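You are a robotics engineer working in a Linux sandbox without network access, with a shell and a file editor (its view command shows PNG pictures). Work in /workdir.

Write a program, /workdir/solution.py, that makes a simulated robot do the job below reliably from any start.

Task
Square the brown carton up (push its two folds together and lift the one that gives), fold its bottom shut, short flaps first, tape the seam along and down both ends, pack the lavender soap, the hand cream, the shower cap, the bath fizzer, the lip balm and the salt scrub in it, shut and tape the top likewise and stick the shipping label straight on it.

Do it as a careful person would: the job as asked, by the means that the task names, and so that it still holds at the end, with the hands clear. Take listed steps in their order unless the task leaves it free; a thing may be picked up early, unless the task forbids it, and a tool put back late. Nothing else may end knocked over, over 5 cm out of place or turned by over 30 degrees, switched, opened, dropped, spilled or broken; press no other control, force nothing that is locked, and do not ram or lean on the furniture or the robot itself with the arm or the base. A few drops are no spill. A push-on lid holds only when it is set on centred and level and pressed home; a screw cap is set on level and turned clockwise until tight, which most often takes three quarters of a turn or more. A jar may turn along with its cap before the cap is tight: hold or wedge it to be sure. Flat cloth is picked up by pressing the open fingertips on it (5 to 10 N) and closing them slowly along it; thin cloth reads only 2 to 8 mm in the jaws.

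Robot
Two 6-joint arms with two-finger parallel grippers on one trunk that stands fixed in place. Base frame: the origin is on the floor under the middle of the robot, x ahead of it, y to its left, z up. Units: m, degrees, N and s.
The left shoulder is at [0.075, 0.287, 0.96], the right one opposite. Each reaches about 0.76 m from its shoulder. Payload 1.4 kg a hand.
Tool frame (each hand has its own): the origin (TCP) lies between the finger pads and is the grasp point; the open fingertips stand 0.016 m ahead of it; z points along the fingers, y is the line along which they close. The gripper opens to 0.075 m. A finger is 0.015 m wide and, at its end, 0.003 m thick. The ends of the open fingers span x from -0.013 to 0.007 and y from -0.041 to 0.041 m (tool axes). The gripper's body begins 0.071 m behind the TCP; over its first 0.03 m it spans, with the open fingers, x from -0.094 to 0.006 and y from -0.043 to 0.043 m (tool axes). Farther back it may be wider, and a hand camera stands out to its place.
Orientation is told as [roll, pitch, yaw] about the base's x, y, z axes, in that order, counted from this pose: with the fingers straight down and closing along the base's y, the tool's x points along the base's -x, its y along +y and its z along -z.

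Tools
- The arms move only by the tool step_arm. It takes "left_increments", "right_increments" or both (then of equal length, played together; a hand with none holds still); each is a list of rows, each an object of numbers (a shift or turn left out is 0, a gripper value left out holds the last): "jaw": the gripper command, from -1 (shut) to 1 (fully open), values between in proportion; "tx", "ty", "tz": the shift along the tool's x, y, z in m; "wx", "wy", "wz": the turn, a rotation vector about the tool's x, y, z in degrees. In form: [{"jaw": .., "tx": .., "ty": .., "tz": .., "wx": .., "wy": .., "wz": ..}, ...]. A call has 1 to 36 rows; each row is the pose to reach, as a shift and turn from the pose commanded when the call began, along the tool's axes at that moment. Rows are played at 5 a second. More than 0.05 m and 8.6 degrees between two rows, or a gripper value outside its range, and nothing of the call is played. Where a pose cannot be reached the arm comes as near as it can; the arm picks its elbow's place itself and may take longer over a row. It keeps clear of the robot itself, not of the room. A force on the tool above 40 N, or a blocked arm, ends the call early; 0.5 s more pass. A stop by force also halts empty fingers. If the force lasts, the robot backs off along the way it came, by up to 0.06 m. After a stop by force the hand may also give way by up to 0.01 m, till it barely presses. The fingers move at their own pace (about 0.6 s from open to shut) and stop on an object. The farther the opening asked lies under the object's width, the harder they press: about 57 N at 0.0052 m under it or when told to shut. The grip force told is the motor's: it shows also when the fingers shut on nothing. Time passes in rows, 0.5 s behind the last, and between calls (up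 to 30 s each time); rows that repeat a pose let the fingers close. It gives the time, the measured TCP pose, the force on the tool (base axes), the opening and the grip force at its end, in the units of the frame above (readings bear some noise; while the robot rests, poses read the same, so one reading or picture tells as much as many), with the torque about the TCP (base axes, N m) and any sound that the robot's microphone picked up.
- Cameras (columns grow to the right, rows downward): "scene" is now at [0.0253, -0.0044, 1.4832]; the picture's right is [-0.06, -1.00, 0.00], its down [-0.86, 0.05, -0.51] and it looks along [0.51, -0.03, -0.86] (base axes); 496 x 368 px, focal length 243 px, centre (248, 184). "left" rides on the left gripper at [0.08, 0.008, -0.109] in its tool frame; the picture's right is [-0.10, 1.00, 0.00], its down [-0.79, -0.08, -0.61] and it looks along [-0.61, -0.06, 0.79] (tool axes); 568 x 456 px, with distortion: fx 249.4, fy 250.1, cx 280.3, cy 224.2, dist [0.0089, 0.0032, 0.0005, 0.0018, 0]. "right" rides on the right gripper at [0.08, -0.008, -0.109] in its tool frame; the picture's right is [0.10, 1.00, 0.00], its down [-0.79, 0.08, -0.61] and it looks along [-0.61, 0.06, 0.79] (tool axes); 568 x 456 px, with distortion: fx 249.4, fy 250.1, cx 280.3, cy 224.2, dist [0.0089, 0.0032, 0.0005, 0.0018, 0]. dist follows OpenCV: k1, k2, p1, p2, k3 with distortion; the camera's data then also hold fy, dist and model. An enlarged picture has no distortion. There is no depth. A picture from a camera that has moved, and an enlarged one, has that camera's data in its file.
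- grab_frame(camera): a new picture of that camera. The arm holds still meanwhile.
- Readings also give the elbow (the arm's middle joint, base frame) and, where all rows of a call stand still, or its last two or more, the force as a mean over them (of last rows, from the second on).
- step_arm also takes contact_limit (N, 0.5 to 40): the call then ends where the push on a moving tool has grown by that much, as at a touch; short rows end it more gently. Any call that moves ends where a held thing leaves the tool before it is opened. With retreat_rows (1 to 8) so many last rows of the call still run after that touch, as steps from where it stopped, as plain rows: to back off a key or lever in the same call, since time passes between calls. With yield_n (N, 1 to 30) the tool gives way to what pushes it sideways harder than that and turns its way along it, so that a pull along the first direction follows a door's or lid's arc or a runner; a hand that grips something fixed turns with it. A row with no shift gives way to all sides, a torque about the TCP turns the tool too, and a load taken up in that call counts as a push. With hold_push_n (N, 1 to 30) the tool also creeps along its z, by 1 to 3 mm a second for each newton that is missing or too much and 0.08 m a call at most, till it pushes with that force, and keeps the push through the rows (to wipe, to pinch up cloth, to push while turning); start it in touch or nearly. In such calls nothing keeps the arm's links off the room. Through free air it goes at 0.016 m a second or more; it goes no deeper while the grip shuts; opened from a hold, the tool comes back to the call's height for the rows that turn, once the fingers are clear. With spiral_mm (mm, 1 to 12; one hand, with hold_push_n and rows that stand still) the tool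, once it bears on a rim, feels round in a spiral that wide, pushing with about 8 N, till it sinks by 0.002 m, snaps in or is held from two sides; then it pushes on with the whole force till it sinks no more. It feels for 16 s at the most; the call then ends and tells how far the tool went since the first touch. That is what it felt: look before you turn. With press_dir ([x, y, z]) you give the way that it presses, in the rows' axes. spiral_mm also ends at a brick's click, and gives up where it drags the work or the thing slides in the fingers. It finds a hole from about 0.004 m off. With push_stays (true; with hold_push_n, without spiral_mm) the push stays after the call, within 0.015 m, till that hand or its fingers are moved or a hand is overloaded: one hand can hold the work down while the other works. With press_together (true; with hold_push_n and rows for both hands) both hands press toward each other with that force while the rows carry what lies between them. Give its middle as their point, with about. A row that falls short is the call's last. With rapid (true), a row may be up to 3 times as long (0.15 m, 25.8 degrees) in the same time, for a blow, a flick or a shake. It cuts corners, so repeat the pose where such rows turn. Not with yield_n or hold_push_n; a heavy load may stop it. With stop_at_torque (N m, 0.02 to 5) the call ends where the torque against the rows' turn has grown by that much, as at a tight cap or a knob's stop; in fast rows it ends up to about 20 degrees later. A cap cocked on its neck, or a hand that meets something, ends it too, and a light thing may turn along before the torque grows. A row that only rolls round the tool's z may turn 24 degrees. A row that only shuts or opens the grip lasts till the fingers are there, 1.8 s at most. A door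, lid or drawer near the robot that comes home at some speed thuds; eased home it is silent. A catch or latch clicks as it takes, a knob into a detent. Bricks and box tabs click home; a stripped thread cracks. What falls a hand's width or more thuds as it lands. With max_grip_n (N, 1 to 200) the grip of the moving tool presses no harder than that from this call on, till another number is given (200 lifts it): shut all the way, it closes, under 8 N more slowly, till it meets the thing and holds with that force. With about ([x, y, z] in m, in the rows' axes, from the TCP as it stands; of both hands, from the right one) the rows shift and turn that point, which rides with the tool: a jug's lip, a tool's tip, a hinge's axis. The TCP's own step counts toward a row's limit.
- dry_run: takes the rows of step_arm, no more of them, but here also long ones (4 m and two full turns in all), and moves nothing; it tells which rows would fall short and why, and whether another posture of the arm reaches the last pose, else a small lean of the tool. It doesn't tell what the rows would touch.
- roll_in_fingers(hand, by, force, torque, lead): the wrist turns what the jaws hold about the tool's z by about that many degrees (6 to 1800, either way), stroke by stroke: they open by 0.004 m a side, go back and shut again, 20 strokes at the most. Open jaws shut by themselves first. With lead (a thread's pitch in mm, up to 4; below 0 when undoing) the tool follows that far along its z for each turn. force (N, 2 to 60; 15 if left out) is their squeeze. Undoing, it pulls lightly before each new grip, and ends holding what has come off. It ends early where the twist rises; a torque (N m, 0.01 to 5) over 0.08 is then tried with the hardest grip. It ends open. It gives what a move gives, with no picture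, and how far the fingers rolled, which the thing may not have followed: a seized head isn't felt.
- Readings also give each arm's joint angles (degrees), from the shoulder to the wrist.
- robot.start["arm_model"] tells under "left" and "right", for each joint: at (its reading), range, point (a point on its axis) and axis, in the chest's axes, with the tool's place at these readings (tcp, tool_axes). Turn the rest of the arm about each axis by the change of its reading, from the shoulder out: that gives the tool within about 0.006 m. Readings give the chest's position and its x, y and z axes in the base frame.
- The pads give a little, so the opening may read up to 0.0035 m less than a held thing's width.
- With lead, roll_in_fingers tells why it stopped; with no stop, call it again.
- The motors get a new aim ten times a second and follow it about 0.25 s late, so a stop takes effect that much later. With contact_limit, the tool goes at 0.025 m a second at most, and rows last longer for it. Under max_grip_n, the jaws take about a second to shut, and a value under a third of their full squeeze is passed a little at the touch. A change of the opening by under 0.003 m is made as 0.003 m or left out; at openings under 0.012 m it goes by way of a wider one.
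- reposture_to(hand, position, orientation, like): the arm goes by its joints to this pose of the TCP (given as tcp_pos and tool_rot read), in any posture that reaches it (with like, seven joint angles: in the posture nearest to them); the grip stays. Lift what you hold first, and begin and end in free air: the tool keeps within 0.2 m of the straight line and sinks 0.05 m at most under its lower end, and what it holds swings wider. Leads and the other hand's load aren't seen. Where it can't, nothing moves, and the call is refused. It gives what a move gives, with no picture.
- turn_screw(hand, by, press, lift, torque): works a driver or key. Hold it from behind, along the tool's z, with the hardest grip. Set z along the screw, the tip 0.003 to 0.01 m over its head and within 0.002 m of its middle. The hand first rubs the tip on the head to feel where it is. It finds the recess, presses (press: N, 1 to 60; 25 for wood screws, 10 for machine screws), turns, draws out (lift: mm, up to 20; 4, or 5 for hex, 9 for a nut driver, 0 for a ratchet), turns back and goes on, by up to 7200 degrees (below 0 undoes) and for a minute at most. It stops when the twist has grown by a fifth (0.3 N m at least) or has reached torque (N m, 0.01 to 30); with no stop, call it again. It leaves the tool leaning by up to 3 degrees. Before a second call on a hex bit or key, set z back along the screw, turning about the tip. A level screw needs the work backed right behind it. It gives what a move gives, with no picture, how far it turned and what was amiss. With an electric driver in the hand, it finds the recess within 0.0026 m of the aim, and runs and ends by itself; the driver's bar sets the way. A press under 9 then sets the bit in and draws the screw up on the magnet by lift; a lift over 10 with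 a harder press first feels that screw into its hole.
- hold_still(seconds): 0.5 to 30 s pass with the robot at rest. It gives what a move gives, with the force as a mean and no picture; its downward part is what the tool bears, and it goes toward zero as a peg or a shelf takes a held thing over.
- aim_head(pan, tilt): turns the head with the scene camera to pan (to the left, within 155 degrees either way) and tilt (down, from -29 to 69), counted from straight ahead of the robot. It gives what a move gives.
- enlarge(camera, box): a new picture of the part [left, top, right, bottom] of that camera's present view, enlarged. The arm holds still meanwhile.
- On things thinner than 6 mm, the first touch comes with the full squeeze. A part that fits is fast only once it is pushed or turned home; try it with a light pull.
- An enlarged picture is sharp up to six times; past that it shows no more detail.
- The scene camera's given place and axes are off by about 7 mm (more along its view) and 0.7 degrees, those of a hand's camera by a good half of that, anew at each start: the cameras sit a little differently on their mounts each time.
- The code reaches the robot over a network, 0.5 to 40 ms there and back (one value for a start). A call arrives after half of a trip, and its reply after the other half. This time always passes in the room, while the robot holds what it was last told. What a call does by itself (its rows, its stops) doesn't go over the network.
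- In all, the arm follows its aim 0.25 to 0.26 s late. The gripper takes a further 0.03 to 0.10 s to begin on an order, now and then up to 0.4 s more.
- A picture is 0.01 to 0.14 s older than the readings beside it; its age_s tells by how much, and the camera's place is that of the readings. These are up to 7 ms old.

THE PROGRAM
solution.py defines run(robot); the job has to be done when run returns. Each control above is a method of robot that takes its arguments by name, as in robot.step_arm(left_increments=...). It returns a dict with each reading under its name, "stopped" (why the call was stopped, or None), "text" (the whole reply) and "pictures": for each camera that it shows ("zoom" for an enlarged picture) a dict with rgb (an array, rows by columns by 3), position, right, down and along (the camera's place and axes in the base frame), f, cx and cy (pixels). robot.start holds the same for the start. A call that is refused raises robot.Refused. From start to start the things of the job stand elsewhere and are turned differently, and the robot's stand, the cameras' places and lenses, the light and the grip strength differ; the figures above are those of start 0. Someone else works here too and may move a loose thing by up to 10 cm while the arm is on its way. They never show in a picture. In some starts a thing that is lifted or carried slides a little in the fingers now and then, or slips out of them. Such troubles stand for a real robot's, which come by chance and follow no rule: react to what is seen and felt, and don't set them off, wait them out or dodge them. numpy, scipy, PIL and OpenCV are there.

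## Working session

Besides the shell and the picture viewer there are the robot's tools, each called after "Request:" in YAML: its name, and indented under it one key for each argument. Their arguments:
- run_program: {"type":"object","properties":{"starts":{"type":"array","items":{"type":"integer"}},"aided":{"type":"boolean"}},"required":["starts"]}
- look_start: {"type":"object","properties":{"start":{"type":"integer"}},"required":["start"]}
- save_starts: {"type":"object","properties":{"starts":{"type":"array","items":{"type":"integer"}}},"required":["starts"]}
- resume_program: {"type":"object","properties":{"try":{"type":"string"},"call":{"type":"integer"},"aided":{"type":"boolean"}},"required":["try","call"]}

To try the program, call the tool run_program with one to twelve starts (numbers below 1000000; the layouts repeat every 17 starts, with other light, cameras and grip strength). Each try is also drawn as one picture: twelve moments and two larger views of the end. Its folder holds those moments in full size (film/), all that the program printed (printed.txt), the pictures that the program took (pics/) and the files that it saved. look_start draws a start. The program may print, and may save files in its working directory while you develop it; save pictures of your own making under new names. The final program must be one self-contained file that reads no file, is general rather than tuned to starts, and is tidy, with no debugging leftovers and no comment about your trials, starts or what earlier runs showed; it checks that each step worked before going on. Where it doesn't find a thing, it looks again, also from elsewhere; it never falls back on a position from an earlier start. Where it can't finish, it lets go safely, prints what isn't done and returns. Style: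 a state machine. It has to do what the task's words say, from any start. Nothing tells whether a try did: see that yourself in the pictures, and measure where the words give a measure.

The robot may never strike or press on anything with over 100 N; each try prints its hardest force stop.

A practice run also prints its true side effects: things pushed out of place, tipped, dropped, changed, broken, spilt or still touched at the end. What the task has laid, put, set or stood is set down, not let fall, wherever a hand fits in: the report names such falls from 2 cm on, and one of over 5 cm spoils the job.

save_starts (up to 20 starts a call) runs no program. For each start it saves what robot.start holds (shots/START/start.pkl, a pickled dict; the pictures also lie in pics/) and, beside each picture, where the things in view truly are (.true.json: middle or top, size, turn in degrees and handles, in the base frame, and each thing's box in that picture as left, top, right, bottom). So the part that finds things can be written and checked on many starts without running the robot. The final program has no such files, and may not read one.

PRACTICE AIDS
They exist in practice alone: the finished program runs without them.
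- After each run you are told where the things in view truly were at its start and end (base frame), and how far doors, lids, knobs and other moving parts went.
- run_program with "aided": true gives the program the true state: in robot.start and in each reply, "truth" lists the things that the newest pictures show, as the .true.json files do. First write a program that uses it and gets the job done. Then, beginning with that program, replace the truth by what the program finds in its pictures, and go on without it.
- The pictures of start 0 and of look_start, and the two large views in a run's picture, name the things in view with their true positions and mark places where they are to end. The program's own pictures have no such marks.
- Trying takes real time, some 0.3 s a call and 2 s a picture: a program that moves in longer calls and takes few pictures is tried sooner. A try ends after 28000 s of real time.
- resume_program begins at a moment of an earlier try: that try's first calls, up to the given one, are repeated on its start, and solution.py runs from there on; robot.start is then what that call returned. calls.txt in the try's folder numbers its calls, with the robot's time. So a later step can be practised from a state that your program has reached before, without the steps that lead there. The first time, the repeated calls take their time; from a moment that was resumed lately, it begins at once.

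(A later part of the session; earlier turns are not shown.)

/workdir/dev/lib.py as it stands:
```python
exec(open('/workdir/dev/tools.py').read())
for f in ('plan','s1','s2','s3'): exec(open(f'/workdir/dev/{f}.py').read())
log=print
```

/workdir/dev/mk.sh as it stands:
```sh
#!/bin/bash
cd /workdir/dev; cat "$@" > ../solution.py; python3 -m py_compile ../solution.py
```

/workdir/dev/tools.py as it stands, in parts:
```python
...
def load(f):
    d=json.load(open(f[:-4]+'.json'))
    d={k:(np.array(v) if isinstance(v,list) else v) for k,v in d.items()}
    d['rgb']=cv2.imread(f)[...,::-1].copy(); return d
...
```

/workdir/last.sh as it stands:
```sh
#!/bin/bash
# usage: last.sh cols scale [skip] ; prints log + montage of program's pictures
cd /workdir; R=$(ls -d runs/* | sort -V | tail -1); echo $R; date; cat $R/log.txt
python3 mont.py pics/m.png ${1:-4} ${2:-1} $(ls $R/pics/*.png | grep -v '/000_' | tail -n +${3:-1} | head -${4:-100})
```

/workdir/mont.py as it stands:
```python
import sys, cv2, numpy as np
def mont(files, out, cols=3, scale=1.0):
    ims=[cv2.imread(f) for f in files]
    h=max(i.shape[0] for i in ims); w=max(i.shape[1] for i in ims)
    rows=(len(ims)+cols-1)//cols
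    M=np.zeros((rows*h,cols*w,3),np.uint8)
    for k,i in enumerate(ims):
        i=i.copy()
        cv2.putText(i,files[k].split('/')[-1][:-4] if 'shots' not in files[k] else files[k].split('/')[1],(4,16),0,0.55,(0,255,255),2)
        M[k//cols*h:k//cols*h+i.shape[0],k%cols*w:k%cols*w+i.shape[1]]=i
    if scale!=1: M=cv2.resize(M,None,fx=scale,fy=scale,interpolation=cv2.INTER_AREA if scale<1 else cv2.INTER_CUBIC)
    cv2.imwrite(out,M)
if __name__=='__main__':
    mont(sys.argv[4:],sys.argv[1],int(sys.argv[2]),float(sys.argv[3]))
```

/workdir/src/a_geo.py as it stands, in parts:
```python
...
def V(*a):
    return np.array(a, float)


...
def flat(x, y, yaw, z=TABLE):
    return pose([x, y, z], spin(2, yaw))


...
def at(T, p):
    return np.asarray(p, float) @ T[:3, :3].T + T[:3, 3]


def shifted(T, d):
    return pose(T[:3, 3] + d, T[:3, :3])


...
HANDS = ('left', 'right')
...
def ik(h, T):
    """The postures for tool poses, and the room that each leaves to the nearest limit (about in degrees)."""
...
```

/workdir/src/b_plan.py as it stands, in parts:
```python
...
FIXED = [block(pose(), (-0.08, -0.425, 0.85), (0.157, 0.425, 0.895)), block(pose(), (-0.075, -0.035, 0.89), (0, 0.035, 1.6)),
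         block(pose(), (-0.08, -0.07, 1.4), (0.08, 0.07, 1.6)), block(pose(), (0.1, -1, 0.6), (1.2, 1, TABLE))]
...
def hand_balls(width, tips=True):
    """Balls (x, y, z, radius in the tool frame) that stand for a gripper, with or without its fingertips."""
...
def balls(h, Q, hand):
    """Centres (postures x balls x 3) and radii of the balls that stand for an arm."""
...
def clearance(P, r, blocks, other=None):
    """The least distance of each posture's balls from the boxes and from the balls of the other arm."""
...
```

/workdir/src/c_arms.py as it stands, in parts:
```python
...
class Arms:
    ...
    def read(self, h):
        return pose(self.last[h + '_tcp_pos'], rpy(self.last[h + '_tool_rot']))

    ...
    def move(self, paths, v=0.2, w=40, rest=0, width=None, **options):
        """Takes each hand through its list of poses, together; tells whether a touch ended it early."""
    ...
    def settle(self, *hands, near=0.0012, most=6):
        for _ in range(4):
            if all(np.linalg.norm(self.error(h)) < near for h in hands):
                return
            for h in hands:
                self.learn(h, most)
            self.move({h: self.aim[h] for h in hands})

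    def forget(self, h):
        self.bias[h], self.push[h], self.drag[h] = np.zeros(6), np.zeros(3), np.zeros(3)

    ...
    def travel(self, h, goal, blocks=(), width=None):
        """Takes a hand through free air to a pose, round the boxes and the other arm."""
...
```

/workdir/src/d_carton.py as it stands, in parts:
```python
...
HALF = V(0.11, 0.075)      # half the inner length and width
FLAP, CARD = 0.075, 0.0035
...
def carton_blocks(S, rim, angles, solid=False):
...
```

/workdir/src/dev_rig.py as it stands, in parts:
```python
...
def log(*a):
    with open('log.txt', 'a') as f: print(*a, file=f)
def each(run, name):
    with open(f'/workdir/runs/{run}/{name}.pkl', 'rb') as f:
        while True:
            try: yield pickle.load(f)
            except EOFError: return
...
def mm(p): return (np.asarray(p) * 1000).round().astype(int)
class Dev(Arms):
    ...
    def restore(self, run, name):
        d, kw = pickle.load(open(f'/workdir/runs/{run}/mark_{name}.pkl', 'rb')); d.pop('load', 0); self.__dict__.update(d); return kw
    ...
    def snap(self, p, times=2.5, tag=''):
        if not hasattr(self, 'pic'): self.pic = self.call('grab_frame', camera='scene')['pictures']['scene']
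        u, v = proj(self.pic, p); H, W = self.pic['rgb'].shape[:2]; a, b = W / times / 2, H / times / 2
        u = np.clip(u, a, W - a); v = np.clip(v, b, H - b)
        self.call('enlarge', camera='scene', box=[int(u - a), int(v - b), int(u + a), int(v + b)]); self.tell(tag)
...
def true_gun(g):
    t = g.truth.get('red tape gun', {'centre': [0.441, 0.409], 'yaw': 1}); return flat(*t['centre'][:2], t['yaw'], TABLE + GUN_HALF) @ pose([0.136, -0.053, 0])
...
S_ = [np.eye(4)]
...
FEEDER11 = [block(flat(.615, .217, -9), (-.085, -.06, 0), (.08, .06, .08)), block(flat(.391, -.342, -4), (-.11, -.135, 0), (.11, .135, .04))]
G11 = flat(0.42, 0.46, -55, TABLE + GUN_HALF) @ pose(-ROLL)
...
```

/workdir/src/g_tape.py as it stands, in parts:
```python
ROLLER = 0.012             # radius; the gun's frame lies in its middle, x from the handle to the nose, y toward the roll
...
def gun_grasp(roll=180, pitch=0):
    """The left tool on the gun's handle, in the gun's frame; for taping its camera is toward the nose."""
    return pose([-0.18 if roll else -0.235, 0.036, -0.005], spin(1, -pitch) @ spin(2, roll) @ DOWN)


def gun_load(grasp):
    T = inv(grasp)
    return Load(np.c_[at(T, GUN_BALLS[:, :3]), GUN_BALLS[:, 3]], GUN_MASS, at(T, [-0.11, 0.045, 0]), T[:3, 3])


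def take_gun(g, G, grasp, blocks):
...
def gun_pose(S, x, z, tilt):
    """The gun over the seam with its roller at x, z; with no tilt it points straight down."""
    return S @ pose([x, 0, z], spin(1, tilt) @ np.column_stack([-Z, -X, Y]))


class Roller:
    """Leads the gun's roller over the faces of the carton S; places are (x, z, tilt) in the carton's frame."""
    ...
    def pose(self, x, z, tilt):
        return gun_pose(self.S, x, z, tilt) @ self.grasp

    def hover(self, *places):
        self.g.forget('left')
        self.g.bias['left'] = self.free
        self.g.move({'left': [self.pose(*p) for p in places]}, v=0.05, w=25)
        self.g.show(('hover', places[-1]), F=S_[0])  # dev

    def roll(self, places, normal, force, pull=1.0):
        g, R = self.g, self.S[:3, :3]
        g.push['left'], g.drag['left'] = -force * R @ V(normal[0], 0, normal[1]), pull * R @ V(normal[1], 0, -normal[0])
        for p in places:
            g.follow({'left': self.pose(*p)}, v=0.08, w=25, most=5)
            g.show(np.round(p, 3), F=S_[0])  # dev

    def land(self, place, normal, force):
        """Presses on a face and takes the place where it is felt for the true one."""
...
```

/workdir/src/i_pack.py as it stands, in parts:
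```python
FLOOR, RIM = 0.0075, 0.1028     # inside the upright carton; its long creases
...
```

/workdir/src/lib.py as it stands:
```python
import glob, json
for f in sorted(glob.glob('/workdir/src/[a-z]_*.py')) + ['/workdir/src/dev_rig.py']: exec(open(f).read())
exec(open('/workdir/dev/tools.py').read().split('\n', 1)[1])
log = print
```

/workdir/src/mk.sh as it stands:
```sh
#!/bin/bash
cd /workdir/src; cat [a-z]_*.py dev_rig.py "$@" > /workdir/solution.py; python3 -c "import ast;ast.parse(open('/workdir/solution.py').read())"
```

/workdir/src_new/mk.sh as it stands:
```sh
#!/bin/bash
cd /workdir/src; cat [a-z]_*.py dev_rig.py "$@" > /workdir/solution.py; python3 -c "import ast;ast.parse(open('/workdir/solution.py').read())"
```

View /workdir/runs/062_start11/film.png

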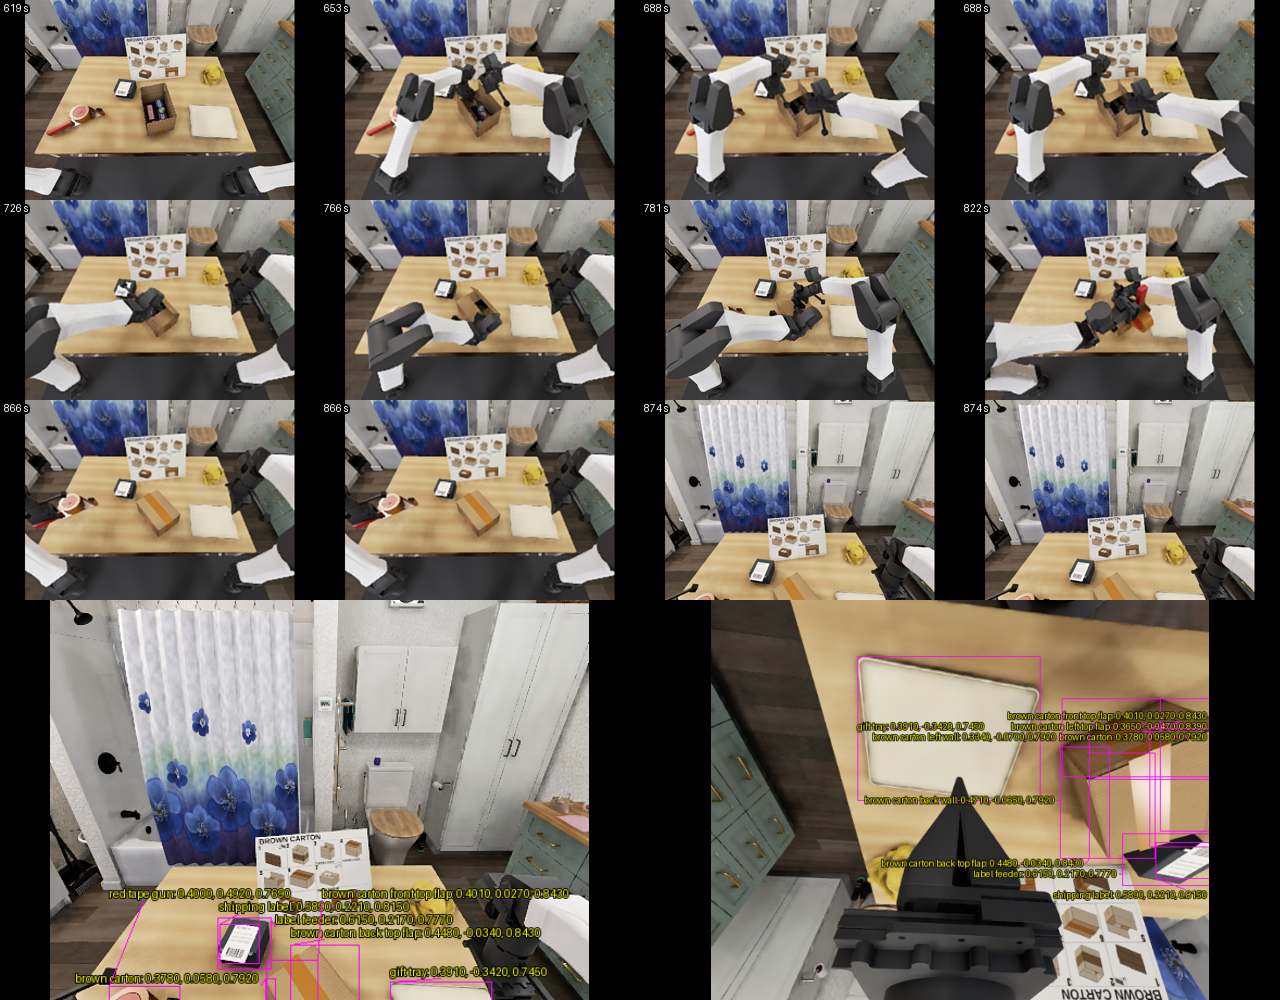

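View /workdir/pics/m.png

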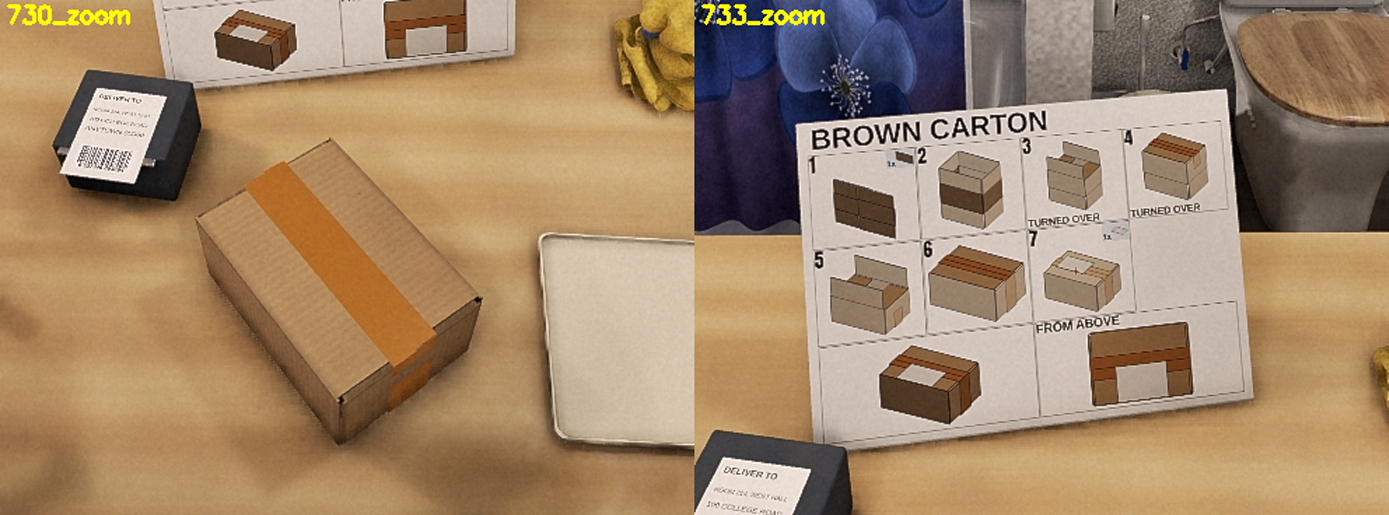

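```bash
cd /workdir; grep -v "^   call.*rip$" runs/051_start11/log.txt | cut -c1-95 | head -36; python3 -c "
import cv2
a=cv2.imread('runs/062_start11/pics/730_zoom.png')[200:330,230:360]; b=cv2.imread('runs/062_start11/pics/733_zoom.png')[215:305,120:400]
a=cv2.resize(a,None,fx=4,fy=4,interpolation=cv2.INTER_CUBIC); b=cv2.resize(b,None,fx=3,fy=3,interpolation=cv2.INTER_CUBIC)
import numpy as np
o=np.zeros((520,520+840,3),np.uint8); o[:,:520]=a; o[:270,520:]=b; cv2.imwrite('pics/m.png',o)"
```

```text
[239] [-0.126  0.116  0.   ] l [-133   -1  115] e[-7 -1 -1] 2d F[6 1 0] w22 | r [ 25   7 182] e
[240] [-0.126  0.116  0.   ] l [-133    1  115] e[-7  1 -1] 1d F[ 2  0 -1] w22 | r [ 25   7 182
[241] [-0.126  0.136  0.   ] l [-133   -3  138] e[ 0 -3  2] 1d F[3 0 1] w22 | r [ 25   7 182] e
[242] [-0.126  0.156  0.   ] l [-132   -1  157] e[ 0 -1  1] 1d F[5 1 3] w22 | r [ 25   7 182] e
[243] [-0.126  0.17   0.   ] l [-131   -2  171] e[ 1 -2  1] 0d F[ 2 -1  1] w22 | r [ 25   7 182
[244] ('hover', (-0.108, 0.1935, 0)) l [-114   -1  192] e[ 1 -1 -2] 0d F[0 0 2] w22 | r [ 25   
[245] [-0.105  0.192  0.   ] l [-112    2  186] e[ 0  2 -5] 1d F[ 0  0 -5] w22 | r [ 25   7 182
[246] [-0.105  0.192  0.   ] l [-112    1  187] e[ 0  1 -5] 0d F[ 2  1 -2] w22 | r [ 25   7 182
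[247] [-0.088  0.192  0.   ] l [-93  -2 188] e[ 2 -2  1] 1d F[ 2 -1 -5] w22 | r [ 25   7 182] e
[248] [-0.07   0.192  0.   ] l [-77  -1 187] e[ 0 -1  1] 1d F[ 1  2 -6] w22 | r [ 25   7 182] e
[249] [-0.07   0.192  0.   ] l [-77   0 188] e[0 0 1] 0d F[ 0  3 -6] w22 | r [ 25   7 182] e[-2
   choose right 2070 room 34 clear 15 apart 9000
[255] [-0.04   0.192  8.   ] l [-43   2 187] e[5 2 0] 1d F[ 2 -4 -6] w22 | r [ 11 -55 183] e[ 1
[256] [-0.01   0.192 19.   ] l [-16   1 186] e[ 2  1 -1] 0d F[ 1  0 -3] w22 | r [ 11 -55 184] e
[257] [ 0.02   0.192 30.   ] l [ 10   2 186] e[-3  2 -1] 1d F[ 1  0 -7] w22 | r [ 11 -55 183] e
[258] [ 0.05   0.192 42.   ] l [ 36   2 184] e[-7  2 -2] 2d F[ 4 -3 -6] w22 | r [ 11 -55 183] e
[259] [ 0.075  0.192 52.   ] l [ 66   2 185] e[-2  2 -2] 1d F[ 3 -2 -6] w22 | r [ 11 -55 184] e
[260] [ 0.098  0.192 62.   ] l [ 91   0 185] e[ 0  0 -2] 0d F[ 3 -2 -6] w22 | r [ 11 -55 184] e
[261] [ 0.106  0.192 62.   ] l [ 99  -1 184] e[ 0 -1 -3] 0d F[ 4 -2 -3] w22 | r [ 11 -55 184] e
[262] ('hover', (np.float64(0.1275), 0.16599999999999998, 62)) l [122   0 161] e[ 2  0 -1] 0d F
[263] [ 0.126  0.164 62.   ] l [114   2 161] e[-4  2  1] 2d F[-3  1 -1] w22 | r [ 11 -55 184] e
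[264] [ 0.126  0.164 62.   ] l [113   1 159] e[-5  1 -1] 1d F[-6  1  1] w22 | r [ 11 -55 184] e
[265] [ 0.126  0.141 62.   ] l [114   0 133] e[ 0  0 -3] 1d F[-3 -1 -2] w22 | r [ 11 -55 184] e
[266] [ 0.126  0.121 62.   ] l [113   0 117] e[0 0 1] 0d F[-4 -1 -1] w22 | r [ 11 -55 184] e[1 
[267] [ 0.126  0.104 62.   ] l [113   1 101] e[0 1 1] 0d F[-1 -1 -1] w22 | r [ 11 -55 184] e[1 
[268] [ 0.126  0.104 62.   ] l [113  -1  99] e[-1 -1  0] 0d F[-3  0  0] w22 | r [ 11 -55 184] e
[269] [ 0.128  0.104 50.   ] l [107   3 100] e[-9  3  1] 2d F[-7  2  1] w22 | r [ 11 -55 184] e
[270] [ 0.13   0.102 40.   ] l [110   2  99] e[-9  2  2] 1d F[-9  3  0] w22 | r [ 11 -55 184] e
[271] [ 0.134  0.1   33.   ] l [123  -5 102] e[ 1 -5  7] 2d F[-5  0 -1] w22 | r [ 11 -55 184] e
   call 272 | heard: snap
[272] ('hover', (np.float64(0.1655), 0.22599999999999998, 35)) l [157  -1 217] e[ 3 -1 -4] 0d F
       [340  75 866]y-142t90 bB=90 bw=92 fB=90 fT=1 lB=90 red tape gun [ 560  131 1110] y-142 t
       [340  75 866]y-142t90 bB=90 bw=92 fB=90 lB=90 lw=88 red tape gun [ 560  131 1111] y-142 
       [340  75 866]y-142t90 fT=1 lw=88 red tape gun [399 488 769] y-55 t0 z[740 798]
MARK taped 284
```

View /workdir/pics/m.png

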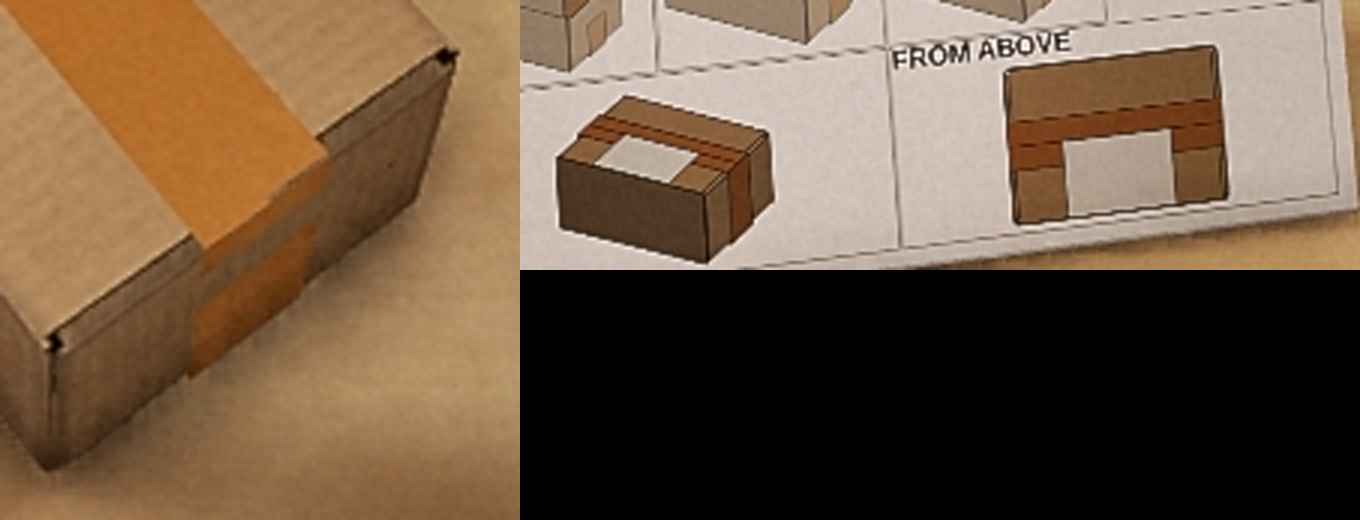

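```bash
cd /workdir; grep -E "rip|snap" runs/051_start11/log.txt | tr '\n' ' '; cat > dev/k14.py <<'E'
exec(open('/workdir/src/lib.py').read())
S=flat(.425,-.003,36); rim=RIM; gr=gun_grasp(); hand=np.r_[hand_balls(.022),gun_load(gr).balls]
for x,z,t in ((.106,.118,62),(.1275,.1,62),(.115,.09,62),(.115,.03,62),(-.126,.043,0),(-.126,.07,0)):
    T=gun_pose(S,x,z,t)@gr; Q,room=ik('left',T); P,r=balls('left',Q,hand)
    d=[clearance(P[:,[i]],r[[i]],FEEDER11[:1])[0] for i in range(len(r))]; i=np.argmin(d)
    d2=[clearance(P[:,[i]],r[[i]],FIXED)[0] for i in range(len(r))]; j=np.argmin(d2)
    print(x,z,Q.round(),room.round(),'feeder',i,len(r),mm(d[i]),mm(P[0,i]),'fixed',j,mm(d2[j]),mm(P[0,j]))
for d in each('062_start11','states'):
    if d['n'] in (618,619,620,621,641,642,643,644): print(d['n'],d['bias']['left'].round(1),d['push']['left'].round(1))
E
python3 dev/k14.py; sed -n '618,622p;641,647p' runs/062_start11/calls.txt | cut -c1-250
```

```text
   call 242 | heard: rip    call 247 | heard: rip    call 255 | heard: rip    call 256 | heard: rip    call 257 | heard: rip    call 258 | heard: rip    call 259 | heard: rip    call 260 | heard: rip    call 265 | heard: rip    call 272 | heard: snap 0.106 0.118 [  0.  49.  89. -47.  36.  62.] 34.0 feeder 67 73 92 [502  71 858] fixed 66 102 [520  47 858]
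0.1275 0.1 [ -1.  54.  83. -47.  35.  62.] 30.0 feeder 68 73 71 [547  86 881] fixed 66 84 [537  60 840]
0.115 0.09 [ -0.  54.  87. -50.  36.  62.] 34.0 feeder 69 73 65 [571 103 931] fixed 66 74 [527  52 830]
0.115 0.03 [ -0.  62.  85. -58.  36.  62.] 30.0 feeder 62 73 14 [502 195 845] fixed 66 14 [527  52 770]
-0.126 0.043 [ 63.  14. 145. -70.  99.  -0.] 18.0 feeder 67 73 298 [314 -65 783] fixed 66 27 [332 -89 783]
-0.126 0.07 [ 63.   8. 143. -62.  99.  -0.] 26.0 feeder 67 73 298 [314 -65 810] fixed 62 50 [226  -5 902]
618 [ 1.3 -0.3 -0.4 -0.6  1.6  1.5] [3.2 2.4 0. ]
619 [ 0.8 -0.2 -0.4 -0.7  1.1  0.7] [3.2 2.4 0. ]
620 [ 0.9 -0.4 -0.3  0.3  1.   1. ] [3.2 2.4 0. ]
621 [ 0.9 -0.5 -0.4  1.2  1.4  0.1] [2.  1.5 0. ]
641 [ 0.8 -0.2 -0.4 -0.7  1.1  0.7] [-2.4 -1.8  0. ]
642 [ 1.2 -1.2  2.7 -1.6  0.2  0.2] [-2.4 -1.8  0. ]
643 [ 0.8 -0.2 -0.4 -0.7  1.1  0.7] [-3.2 -2.4  0. ]
644 [ 0.7  0.5  0.5 -0.6 -0.  -3.4] [-3.2 -2.4  0. ]
618 815.6 s step_arm
619 816.3 s step_arm
620 817.3 s step_arm
621 818.0 s step_arm
622 818.7 s step_arm
641 842.2 s step_arm
642 842.9 s step_arm
643 843.6 s step_arm
644 844.6 s step_arm
645 845.7 s step_arm
646 846.6 s step_arm
647 847.4 s step_arm
```

```bash
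cd /workdir; cat > src/x1.py <<'E'
def trial(g):
    g.restore('061_start11','held'); blocks=FEEDER11; rim=RIM
    def look():
        g.snap(V(.42,0,.85)); c=g.truth['brown carton']; S=flat(*c['centre'][:2],c['yaw'])@pose([0,-.0768,0]); S_[0]=S; log('S',mm(S[:3,3]),c['yaw']); return S
    S=look(); box=blocks+carton_blocks(S,rim,[None]*4,True); G=true_gun(g); N=at(S,[-.125,0,.07])
    g.snap(N,6); g.snap(G[:3,3],6)
    take_gun(g,G,gun_grasp(),box); grasp=gun_grasp()
    g.travel('left',gun_pose(S,-0.15,rim-0.02,0)@gun_grasp(),box)
    end, top, low = HALF[0] + CARD + ROLLER, rim + CARD + ROLLER, rim - 0.06
    gun = Roller(g, S, grasp)
    g.move({'left': gun.pose(-end - 0.018, low, 0)}, v=0.08); g.settle('left'); gun.free = g.bias['left']; g.snap(N,6)
    gun.land((-end, low, 0), (-1, 0), 4); g.snap(N,6)
    for z in (.053,.063,.073,.083,.093):
        gun.roll([(-end, z, 0)], (-1, 0), 4); g.snap(N,6)
    gun.hover((-end + 0.003, top, 0), (-0.108, top + 0.002, 0)); g.snap(N,6)
E
src/mk.sh x1.py
```

```text
(no output)
```

Request:
resume_program:
  try: "061_start11"
  call: 600
  aided: true

```text
start 11: the program ran to its end; ended at 823 s after 37 calls; force stops 0; side effects: pc carton back top is still touched; pc carton front top is still touched; pc gun is still touched; picture: runs/063_start11/film.png
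truly, at the start (base frame, m): lavender soap middle [0.336, -0.424, 0.758], turned -1.0 degrees; brown carton inside top [0.382, 0.14, 0.818], turned -79.0 degrees; hand cream middle [0.356, -0.34, 0.759], turned -7.0 degrees; shower cap middle [0.342, -0.254, 0.757], turned -1.0 degrees; bath fizzer middle [0.457, -0.262, 0.762], turned -7.0 degrees; lip balm middle [0.459, -0.347, 0.754], turned -4.0 degrees; salt scrub middle [0.441, -0.428, 0.762], turned -4.0 degrees; shipping label middle [0.589, 0.221, 0.815], turned -99.0 degrees; brown carton front bottom flap middle [0.339, 0.132, 0.742], turned to 0.0 degrees (shut 90.0, open 0.0); brown carton back bottom flap middle [0.367, -0.015, 0.751], turned to 0.0 degrees (shut 90.0, open 0.0); brown carton left bottom flap middle [0.336, 0.167, 0.748], turned to 0.0 degrees (shut 90.0, open 0.0); brown carton right bottom flap middle [0.377, -0.049, 0.744], turned to -0.0 degrees (shut 90.0, open 0.0); gift tray middle [0.391, -0.342, 0.745], turned -4.0 degrees; brown carton back wall middle [0.454, 0.001, 0.751], turned to 178.0 degrees (shut 90.0, open 0.0); brown carton left wall middle [0.419, 0.183, 0.748], turned to 2.0 degrees (shut 90.0, open 0.0); brown carton right wall middle [0.461, -0.034, 0.744], turned to 2.0 degrees (shut 90.0, open 0.0)
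truly, at the end (base frame, m): brown carton middle [0.38, 0.059, 0.792], turned 36.0 degrees; shipping label middle [0.589, 0.221, 0.815], turned -99.0 degrees; brown carton back top flap middle [0.449, -0.034, 0.843], turned to 90.3 degrees (shut 90.0, open 0.0); brown carton front top flap middle [0.402, 0.028, 0.843], turned to 90.3 degrees (shut 90.0, open 0.0); red tape gun middle [0.301, -0.104, 1.005], turned -52.0 degrees; brown carton back wall middle [0.472, -0.065, 0.792], turned to 91.0 degrees (shut 90.0, open 0.0); brown carton left top flap middle [0.366, -0.046, 0.839], turned to 90.0 degrees (shut 90.0, open 0.0); brown carton right wall middle [0.516, 0.062, 0.792], turned to 89.0 degrees (shut 90.0, open 0.0); brown carton left bottom flap middle [0.366, -0.046, 0.745], turned to 89.7 degrees (shut 90.0, open 0.0); brown carton left wall middle [0.335, -0.069, 0.792], turned to 89.0 degrees (shut 90.0, open 0.0); label feeder middle [0.615, 0.217, 0.777], turned -99.0 degrees; gift tray middle [0.391, -0.342, 0.745], turned -4.0 degrees; carton leaflet middle [0.837, -0.002, 0.873], turned -82.0 degrees
truly, parts that move: brown carton front bottom flap turns from 90 (shut) to 0 (open) degrees: 0 at the start, 0 to 0 on the way, 0 at the end; brown carton back bottom flap turns from 90 (shut) to 0 (open) degrees: 0 at the start, 0 to 0 on the way, 0 at the end; brown carton left bottom flap turns from 90 (shut) to 0 (open) degrees: 0 at the start, 0 to 89.7 on the way, 89.7 at the end; brown carton right bottom flap turns from 90 (shut) to 0 (open) degrees: -0 at the start, -0 to -0 on the way, -0 at the end; brown carton back wall turns from 90 (shut) to 0 (open) degrees: 178 at the start, 90.9 to 178 on the way, 91 at the end; brown carton left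 wall turns from 90 (shut) to 0 (open) degrees: 2 at the start, 2 to 89.1 on the way, 89 at the end; brown carton right wall turns from 90 (shut) to 0 (open) degrees: 2 at the start, 2 to 89.1 on the way, 89 at the end; brown carton back top flap turns from 90 (shut) to 0 (open) degrees: 90.3 at the start, 90.3 to 90.3 on the way, 90.3 at the end
```

```bash
cd /workdir; ./last.sh 4 0.75 4 | grep -v "^       \["
```

```text
runs/063_start11
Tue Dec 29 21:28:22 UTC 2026
S [425  -3 740] 36.0
[613] gun l [359 514 749] e[-1 -1  1] 1d F[ 0 -2  0] w22
   call 623 | heard: rip
[623] [-0.126  0.043  0.   ] l [-129    0   43] e[-4  0  0] 1d F[6 3 1] w22 | r [ 24   5 107] e[-3  2 -6] 1d F[  1   0 -15] w66
[624] [-0.126  0.043  0.   ] l [-129    0   42] e[-4  0  0] 0d F[ 2  1 -2] w22 | r [ 24   5 107] e[-3  2 -6] 1d F[  0   0 -14] w66
[626] [-0.126  0.053  0.   ] l [-130   -3   55] e[ 0 -3  2] 1d F[3 1 3] w22 | r [ 24   5 107] e[-3  2 -6] 1d F[  0   1 -14] w66
   call 628 | heard: snap, rip
[628] [-0.126  0.063  0.   ] l [-130   -2   65] e[-1 -2  2] 1d F[5 0 4] w22 | r [ 24   5 107] e[-3  2 -6] 1d F[  0   0 -15] w66
[630] [-0.126  0.073  0.   ] l [-129    0   75] e[0 0 2] 0d F[ 3 -1  2] w22 | r [ 24   5 107] e[-3  2 -6] 1d F[  0  -1 -13] w66
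   call 632 | heard: rip
[632] [-0.126  0.083  0.   ] l [-129   -1   83] e[ 0 -1  0] 0d F[5 1 3] w22 | r [ 24   5 107] e[-3  2 -6] 1d F[  1   0 -14] w66
[634] [-0.126  0.093  0.   ] l [-129    1   95] e[1 1 2] 0d F[4 1 2] w22 | r [ 24   5 107] e[-3  2 -6] 1d F[  0   0 -15] w66
[636] ('hover', (-0.108, 0.1203, 0)) l [-112    0  121] e[0 0 1] 1d F[1 1 2] w22 | r [ 24   5 107] e[-3  2 -6] 1d F[  1   0 -14] w66
```

```bash
cd /workdir; python3 mont.py pics/m.png 4 0.75 $(ls runs/063_start11/pics/*_zoom.png | tail -10)
```

```text
(no output)
```

View /workdir/pics/m.png

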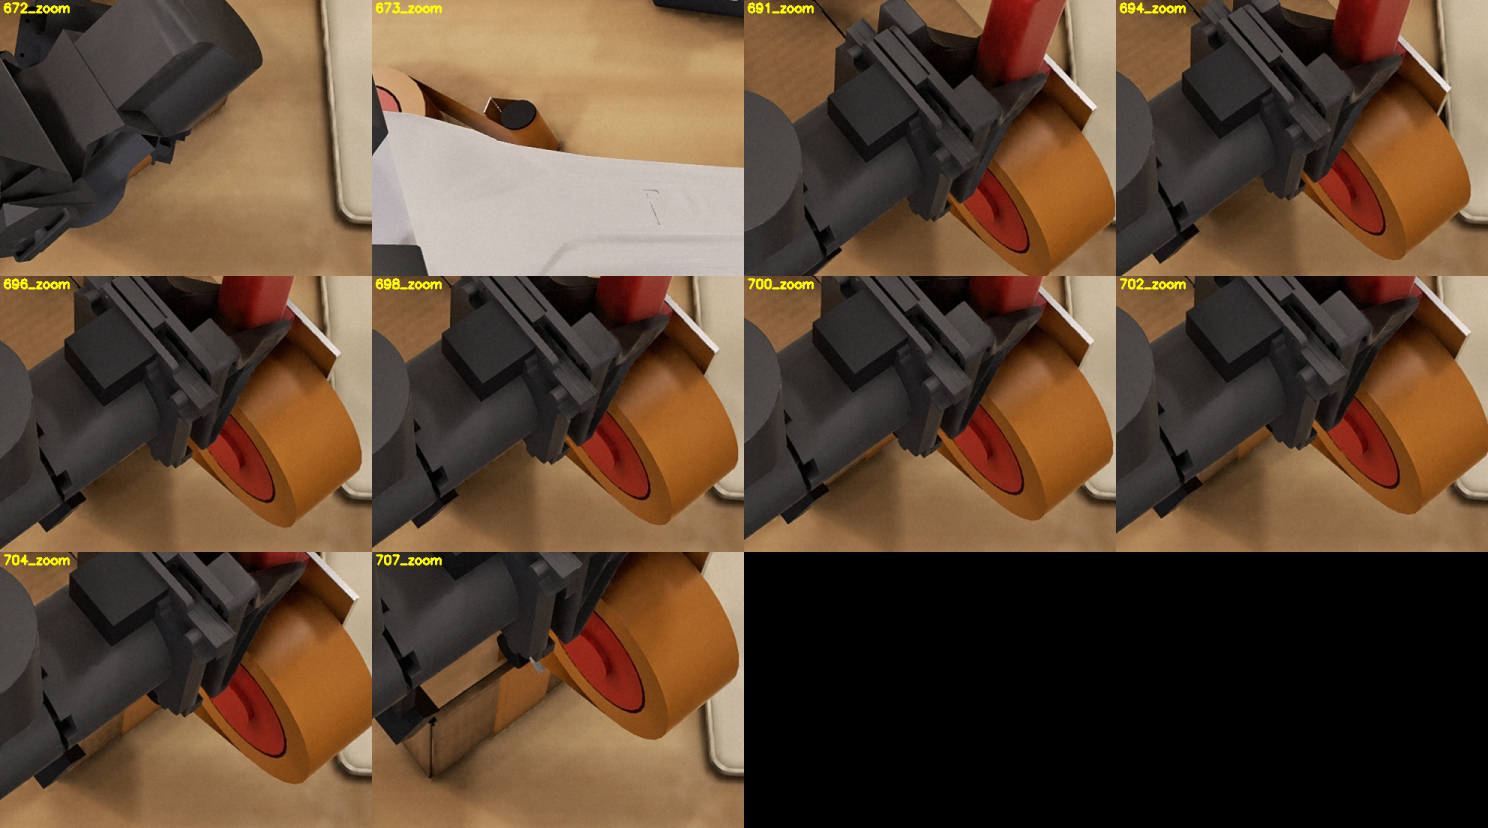

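```bash
cd /workdir; python3 -c "
import cv2,numpy as np
def c(f,y0,y1,x0,x1,k): return cv2.resize(cv2.imread(f)[y0:y1,x0:x1],None,fx=k,fy=k,interpolation=cv2.INTER_CUBIC)
a=c('runs/063_start11/pics/707_zoom.png',90,320,40,300,2.2); b=c('runs/060_start11/pics/415_zoom.png',210,320,170,340,4); d=c('runs/058_start11/pics/371_zoom.png',60,180,170,330,3)
o=np.zeros((810,1260,3),np.uint8); o[:a.shape[0],:a.shape[1]]=a; o[:b.shape[0],580:580+b.shape[1]]=b; o[445:445+d.shape[0],580:580+d.shape[1]]=d; cv2.imwrite('pics/m.png',o)"
```

```text
(no output)
```

View /workdir/pics/m.png

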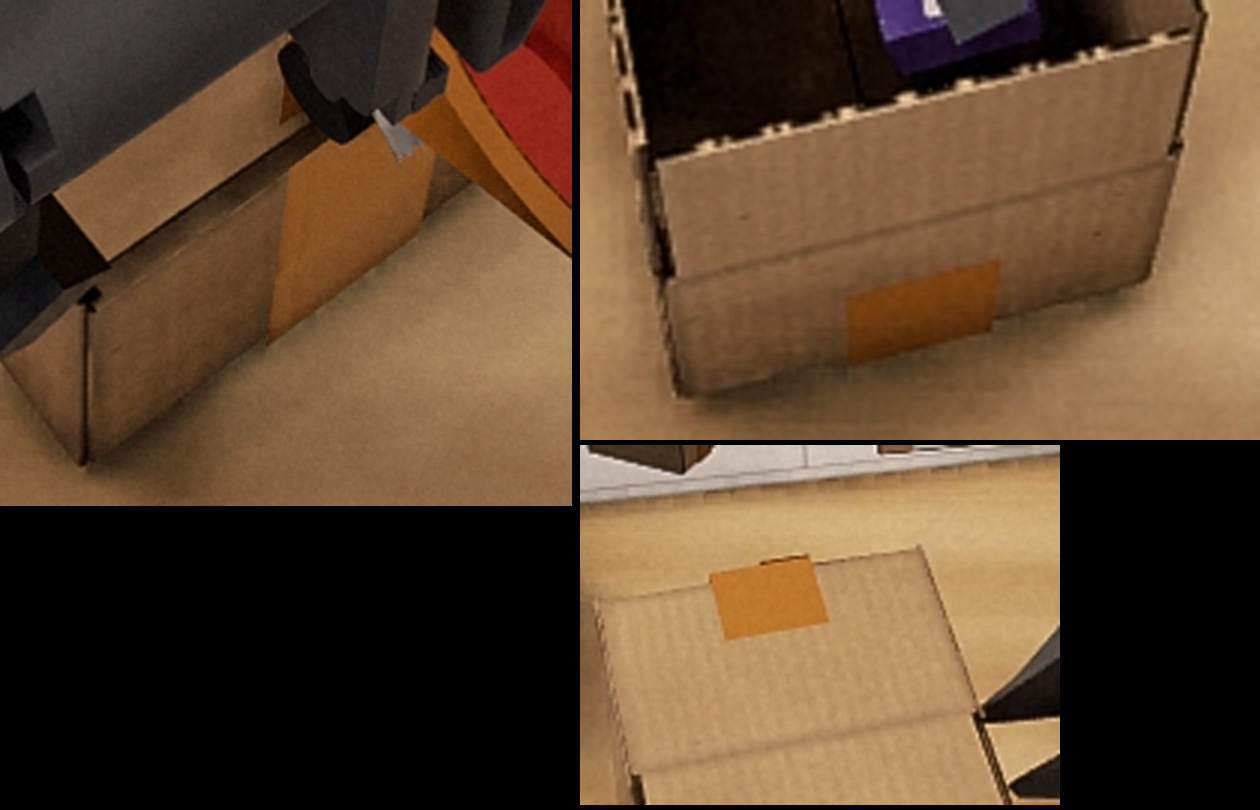

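```bash
cd /workdir; cat > src/x1.py <<'E'
def trial(g):
    d=g.restore('048_start11','ready'); S=S_[0]=d['S']; rim=0.176; g.load['left']=gun_load(gun_grasp()); grasp=gun_grasp()
    end = HALF[0] + CARD + ROLLER; N=at(S,[-.115,0,.1])
    g.show=lambda tag='',hands=HANDS,F=None,s=g.show: s(tag,['left'],F)
    for y,z0,f,tilt in ((-.025,.03,4,0),(.025,.03,7,0),(0,.11,4,-15)):
        gun = Roller(g, shifted(S,S[:3,1]*y), grasp); g.forget('left')
        g.move({'left': gun.pose(-end - 0.025, z0, tilt)}, v=0.08); g.settle('left'); gun.free = g.bias['left']
        gun.land((-end, z0, tilt), (-1, 0), f)
        gun.roll([(-end, z0+k, tilt) for k in (.007,.014,.021,.028,.036,.045)], (-1, 0), f)
        for o in (.012,.024,.04,.06): gun.hover((-end-o, z0+.045, tilt))
        g.move({'left': gun.pose(-end - 0.05, .2, 0)}, v=0.1); g.move({'left': shifted(gun.pose(-end - 0.02, .23, 0),S[:3,1]*.12)}, v=0.1); g.snap(N,5); g.move({'left': gun.pose(-end - 0.05, .2, 0)}, v=0.1)
E
src/mk.sh x1.py
```

```text
(no output)
```

Request:
resume_program:
  try: "048_start11"
  call: 233
  aided: true

```text
start 11: the program ran to its end; ended at 324 s after 18 calls; force stops 0; side effects: pc carton back bottom is still touched; pc carton front bottom is still touched; pc gun is still touched; picture: runs/064_start11/film.png
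truly, at the start (base frame, m): lavender soap middle [0.336, -0.424, 0.758], turned -1.0 degrees; brown carton inside top [0.382, 0.14, 0.818], turned -79.0 degrees; hand cream middle [0.356, -0.34, 0.759], turned -7.0 degrees; shower cap middle [0.342, -0.254, 0.757], turned -1.0 degrees; bath fizzer middle [0.457, -0.262, 0.762], turned -7.0 degrees; lip balm middle [0.459, -0.347, 0.754], turned -4.0 degrees; salt scrub middle [0.441, -0.428, 0.762], turned -4.0 degrees; shipping label middle [0.589, 0.221, 0.815], turned -99.0 degrees; brown carton front bottom flap middle [0.339, 0.132, 0.742], turned to 0.0 degrees (shut 90.0, open 0.0); brown carton back bottom flap middle [0.367, -0.015, 0.751], turned to 0.0 degrees (shut 90.0, open 0.0); brown carton left bottom flap middle [0.336, 0.167, 0.748], turned to 0.0 degrees (shut 90.0, open 0.0); brown carton right bottom flap middle [0.377, -0.049, 0.744], turned to -0.0 degrees (shut 90.0, open 0.0); gift tray middle [0.391, -0.342, 0.745], turned -4.0 degrees; brown carton back wall middle [0.454, 0.001, 0.751], turned to 178.0 degrees (shut 90.0, open 0.0); brown carton left wall middle [0.419, 0.183, 0.748], turned to 2.0 degrees (shut 90.0, open 0.0); brown carton right wall middle [0.461, -0.034, 0.744], turned to 2.0 degrees (shut 90.0, open 0.0)
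truly, at the end (base frame, m): brown carton middle [0.348, 0.082, 0.866], turned -144.0 degrees; lavender soap middle [0.336, -0.424, 0.758], turned -1.0 degrees; brown carton inside top [0.393, 0.02, 0.911], turned -144.0 degrees; hand cream middle [0.356, -0.34, 0.759], turned -7.0 degrees; shower cap middle [0.342, -0.254, 0.757], turned -1.0 degrees; bath fizzer middle [0.457, -0.262, 0.762], turned -7.0 degrees; lip balm middle [0.459, -0.347, 0.754], turned -4.0 degrees; salt scrub middle [0.441, -0.428, 0.762], turned -4.0 degrees; shipping label middle [0.589, 0.221, 0.815], turned -99.0 degrees; brown carton back bottom flap middle [0.411, -0.015, 0.917], turned to 90.3 degrees (shut 90.0, open 0.0); brown carton left bottom flap middle [0.45, 0.062, 0.913], turned to 90.0 degrees (shut 90.0, open 0.0); brown carton front bottom flap middle [0.37, 0.051, 0.917], turned to 90.3 degrees (shut 90.0, open 0.0); red tape gun middle [0.224, -0.147, 1.079], turned -52.0 degrees; brown carton back wall middle [0.433, -0.046, 0.866], turned to 92.2 degrees (shut 90.0, open 0.0); brown carton back top flap middle [0.433, -0.046, 0.778], turned to 0.0 degrees (shut 90.0, open 0.0); brown carton front top flap middle [0.349, 0.08, 0.778], turned to 2.9 degrees (shut 90.0, open 0.0)
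truly, parts that move: brown carton front bottom flap turns from 90 (shut) to 0 (open) degrees: 0 at the start, 0 to 90.3 on the way, 90.3 at the end; brown carton back bottom flap turns from 90 (shut) to 0 (open) degrees: 0 at the start, 0 to 90.3 on the way, 90.3 at the end; brown carton left bottom flap turns from 90 (shut) to 0 (open) degrees: 0 at the start, 0 to 90 on the way, 90 at the end; brown carton right bottom flap turns from 90 (shut) to 0 (open) degrees: -0 at the start, -0 to -0 on the way, -0 at the end; brown carton back wall turns from 90 (shut) to 0 (open) degrees: 178 at the start, 92.2 to 178 on the way, 92.2 at the end; brown carton left wall turns from 90 (shut) to 0 (open) degrees: 2 at the start, 2 to 2 on the way, 2 at the end; brown carton right wall turns from 90 (shut) to 0 (open) degrees: 2 at the start, 2 to 2 on the way, 2 at the end; brown carton front top flap turns from 90 (shut) to 0 (open) degrees: 3.1 at the start, 2.9 to 3.1 on the way, 2.9 at the end
```

```bash
cd /workdir; ./last.sh 3 1 1 | sed 's/np.float64//g'| cut -c1-90; python3 mont.py pics/m.png 3 1 $(ls $(ls -d runs/* | sort -V | tail -1)/pics/*_zoom.png | tail -3)
```

```text
runs/064_start11
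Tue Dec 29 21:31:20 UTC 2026
[239] [-0.126  0.03   0.   ] l [-133  -26   29] e[-8 -1 -1] 2d F[ 5  1 -1] w22
[240] [-0.126  0.03   0.   ] l [-134  -25   29] e[-8  0 -1] 1d F[ 3 -2 -2] w22
[241] [-0.126  0.037  0.   ] l [-133  -28   39] e[ 0 -3  2] 1d F[ 3 -3 -2] w22
[242] [-0.126  0.044  0.   ] l [-134  -27   44] e[ 0 -2  0] 1d F[5 0 4] w22
[243] [-0.126  0.051  0.   ] l [-134  -26   52] e[ 0 -1  1] 1d F[3 1 1] w22
[244] [-0.126  0.058  0.   ] l [-135  -25   58] e[-1  0  0] 0d F[4 0 3] w22
[245] [-0.126  0.066  0.   ] l [-135  -25   65] e[-1  0 -1] 0d F[ 5 -1  2] w22
[246] [-0.126  0.075  0.   ] l [-135  -25   77] e[-1  0  2] 1d F[4 1 1] w22
[247] ('hover', ((-0.1375), 0.075, 0)) l [-145  -25   76] e[1 0 1] 0d F[-1 -2  0] w22
[248] ('hover', ((-0.1495), 0.075, 0)) l [-158  -26   75] e[-1 -1  0] 0d F[-1 -2 -1] w22
[249] ('hover', ((-0.1655), 0.075, 0)) l [-176  -28   77] e[-2 -3  2] 1d F[-1 -3  0] w22
[250] ('hover', ((-0.1855), 0.075, 0)) l [-196  -28   76] e[-2 -3  1] 1d F[0 1 0] w22
   call 251 | left hand out of reach, approached as far as the arm can: row 7 (row 7: the 
TROUBLE an arm is in the way of the other
[251]  l [ 259 -113  937] e[0 0 0] 0d F[ 3 -5  4] w22
```

```bash
cd /workdir; R=runs/064_start11; ls $R/film; python3 -c "
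import cv2,glob,numpy as np
F=sorted(glob.glob('runs/064_start11/film/*.png')); 
print(cv2.imread(F[0]).shape)
o=np.hstack([cv2.resize(cv2.imread(f)[150:330,190:370],None,fx=2.5,fy=2.5,interpolation=cv2.INTER_CUBIC) for f in F[-3:]]); cv2.imwrite('pics/m.png',o)"
```

```text
00_306s.png
01_306s.png
02_306s.png
03_324s.png
04_324s.png
05_324s.png
06_324s.png
07_324s.png
08_324s.png
09_324s.png
10_324s.png
11_324s.png
(400, 640, 3)
```

View /workdir/pics/m.png

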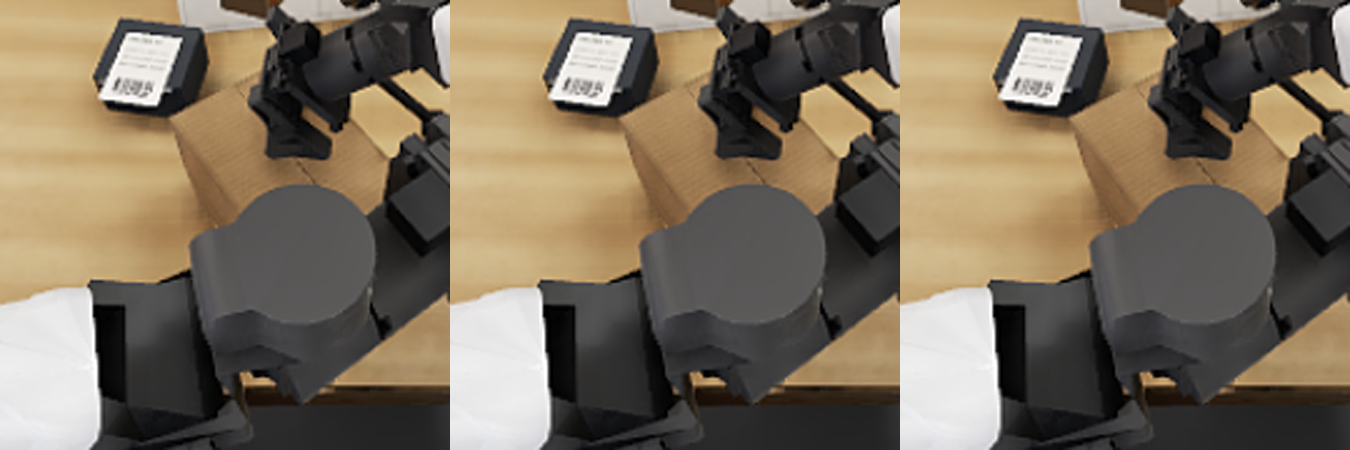

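```bash
cd /workdir; cat > src/x1.py <<'E'
def trial(g):
    d=g.restore('048_start11','ready'); S=S_[0]=d['S']; rim=0.176; g.load['left']=gun_load(gun_grasp()); grasp=gun_grasp()
    end = HALF[0] + CARD + ROLLER; N=at(S,[-.115,0,.1]); box=carton_blocks(S,rim,[None]*4,True)
    g.show=lambda tag='',hands=HANDS,F=None,s=g.show: s('',['left'],F)
    for y,z0,f,tilt in ((-.025,.105,4,0),(.028,.105,7,0),(0,.025,4,15)):
        gun = Roller(g, shifted(S,S[:3,1]*y), grasp); g.forget('left')
        g.travel('left', gun.pose(-end - 0.025, z0, tilt),box); g.settle('left'); gun.free = g.bias['left']
        gun.land((-end, z0, tilt), (-1, 0), f)
        gun.roll([(-end, z0+k, tilt) for k in (.015,.03,.045)], (-1, 0), f)
        for o in (.02,.04): gun.hover((-end-o, z0+.045, tilt))
        g.travel('left', shifted(G11@grasp,Z*.15),box+FEEDER11); g.snap(N,5)
E
src/mk.sh x1.py
```

```text
(no output)
```

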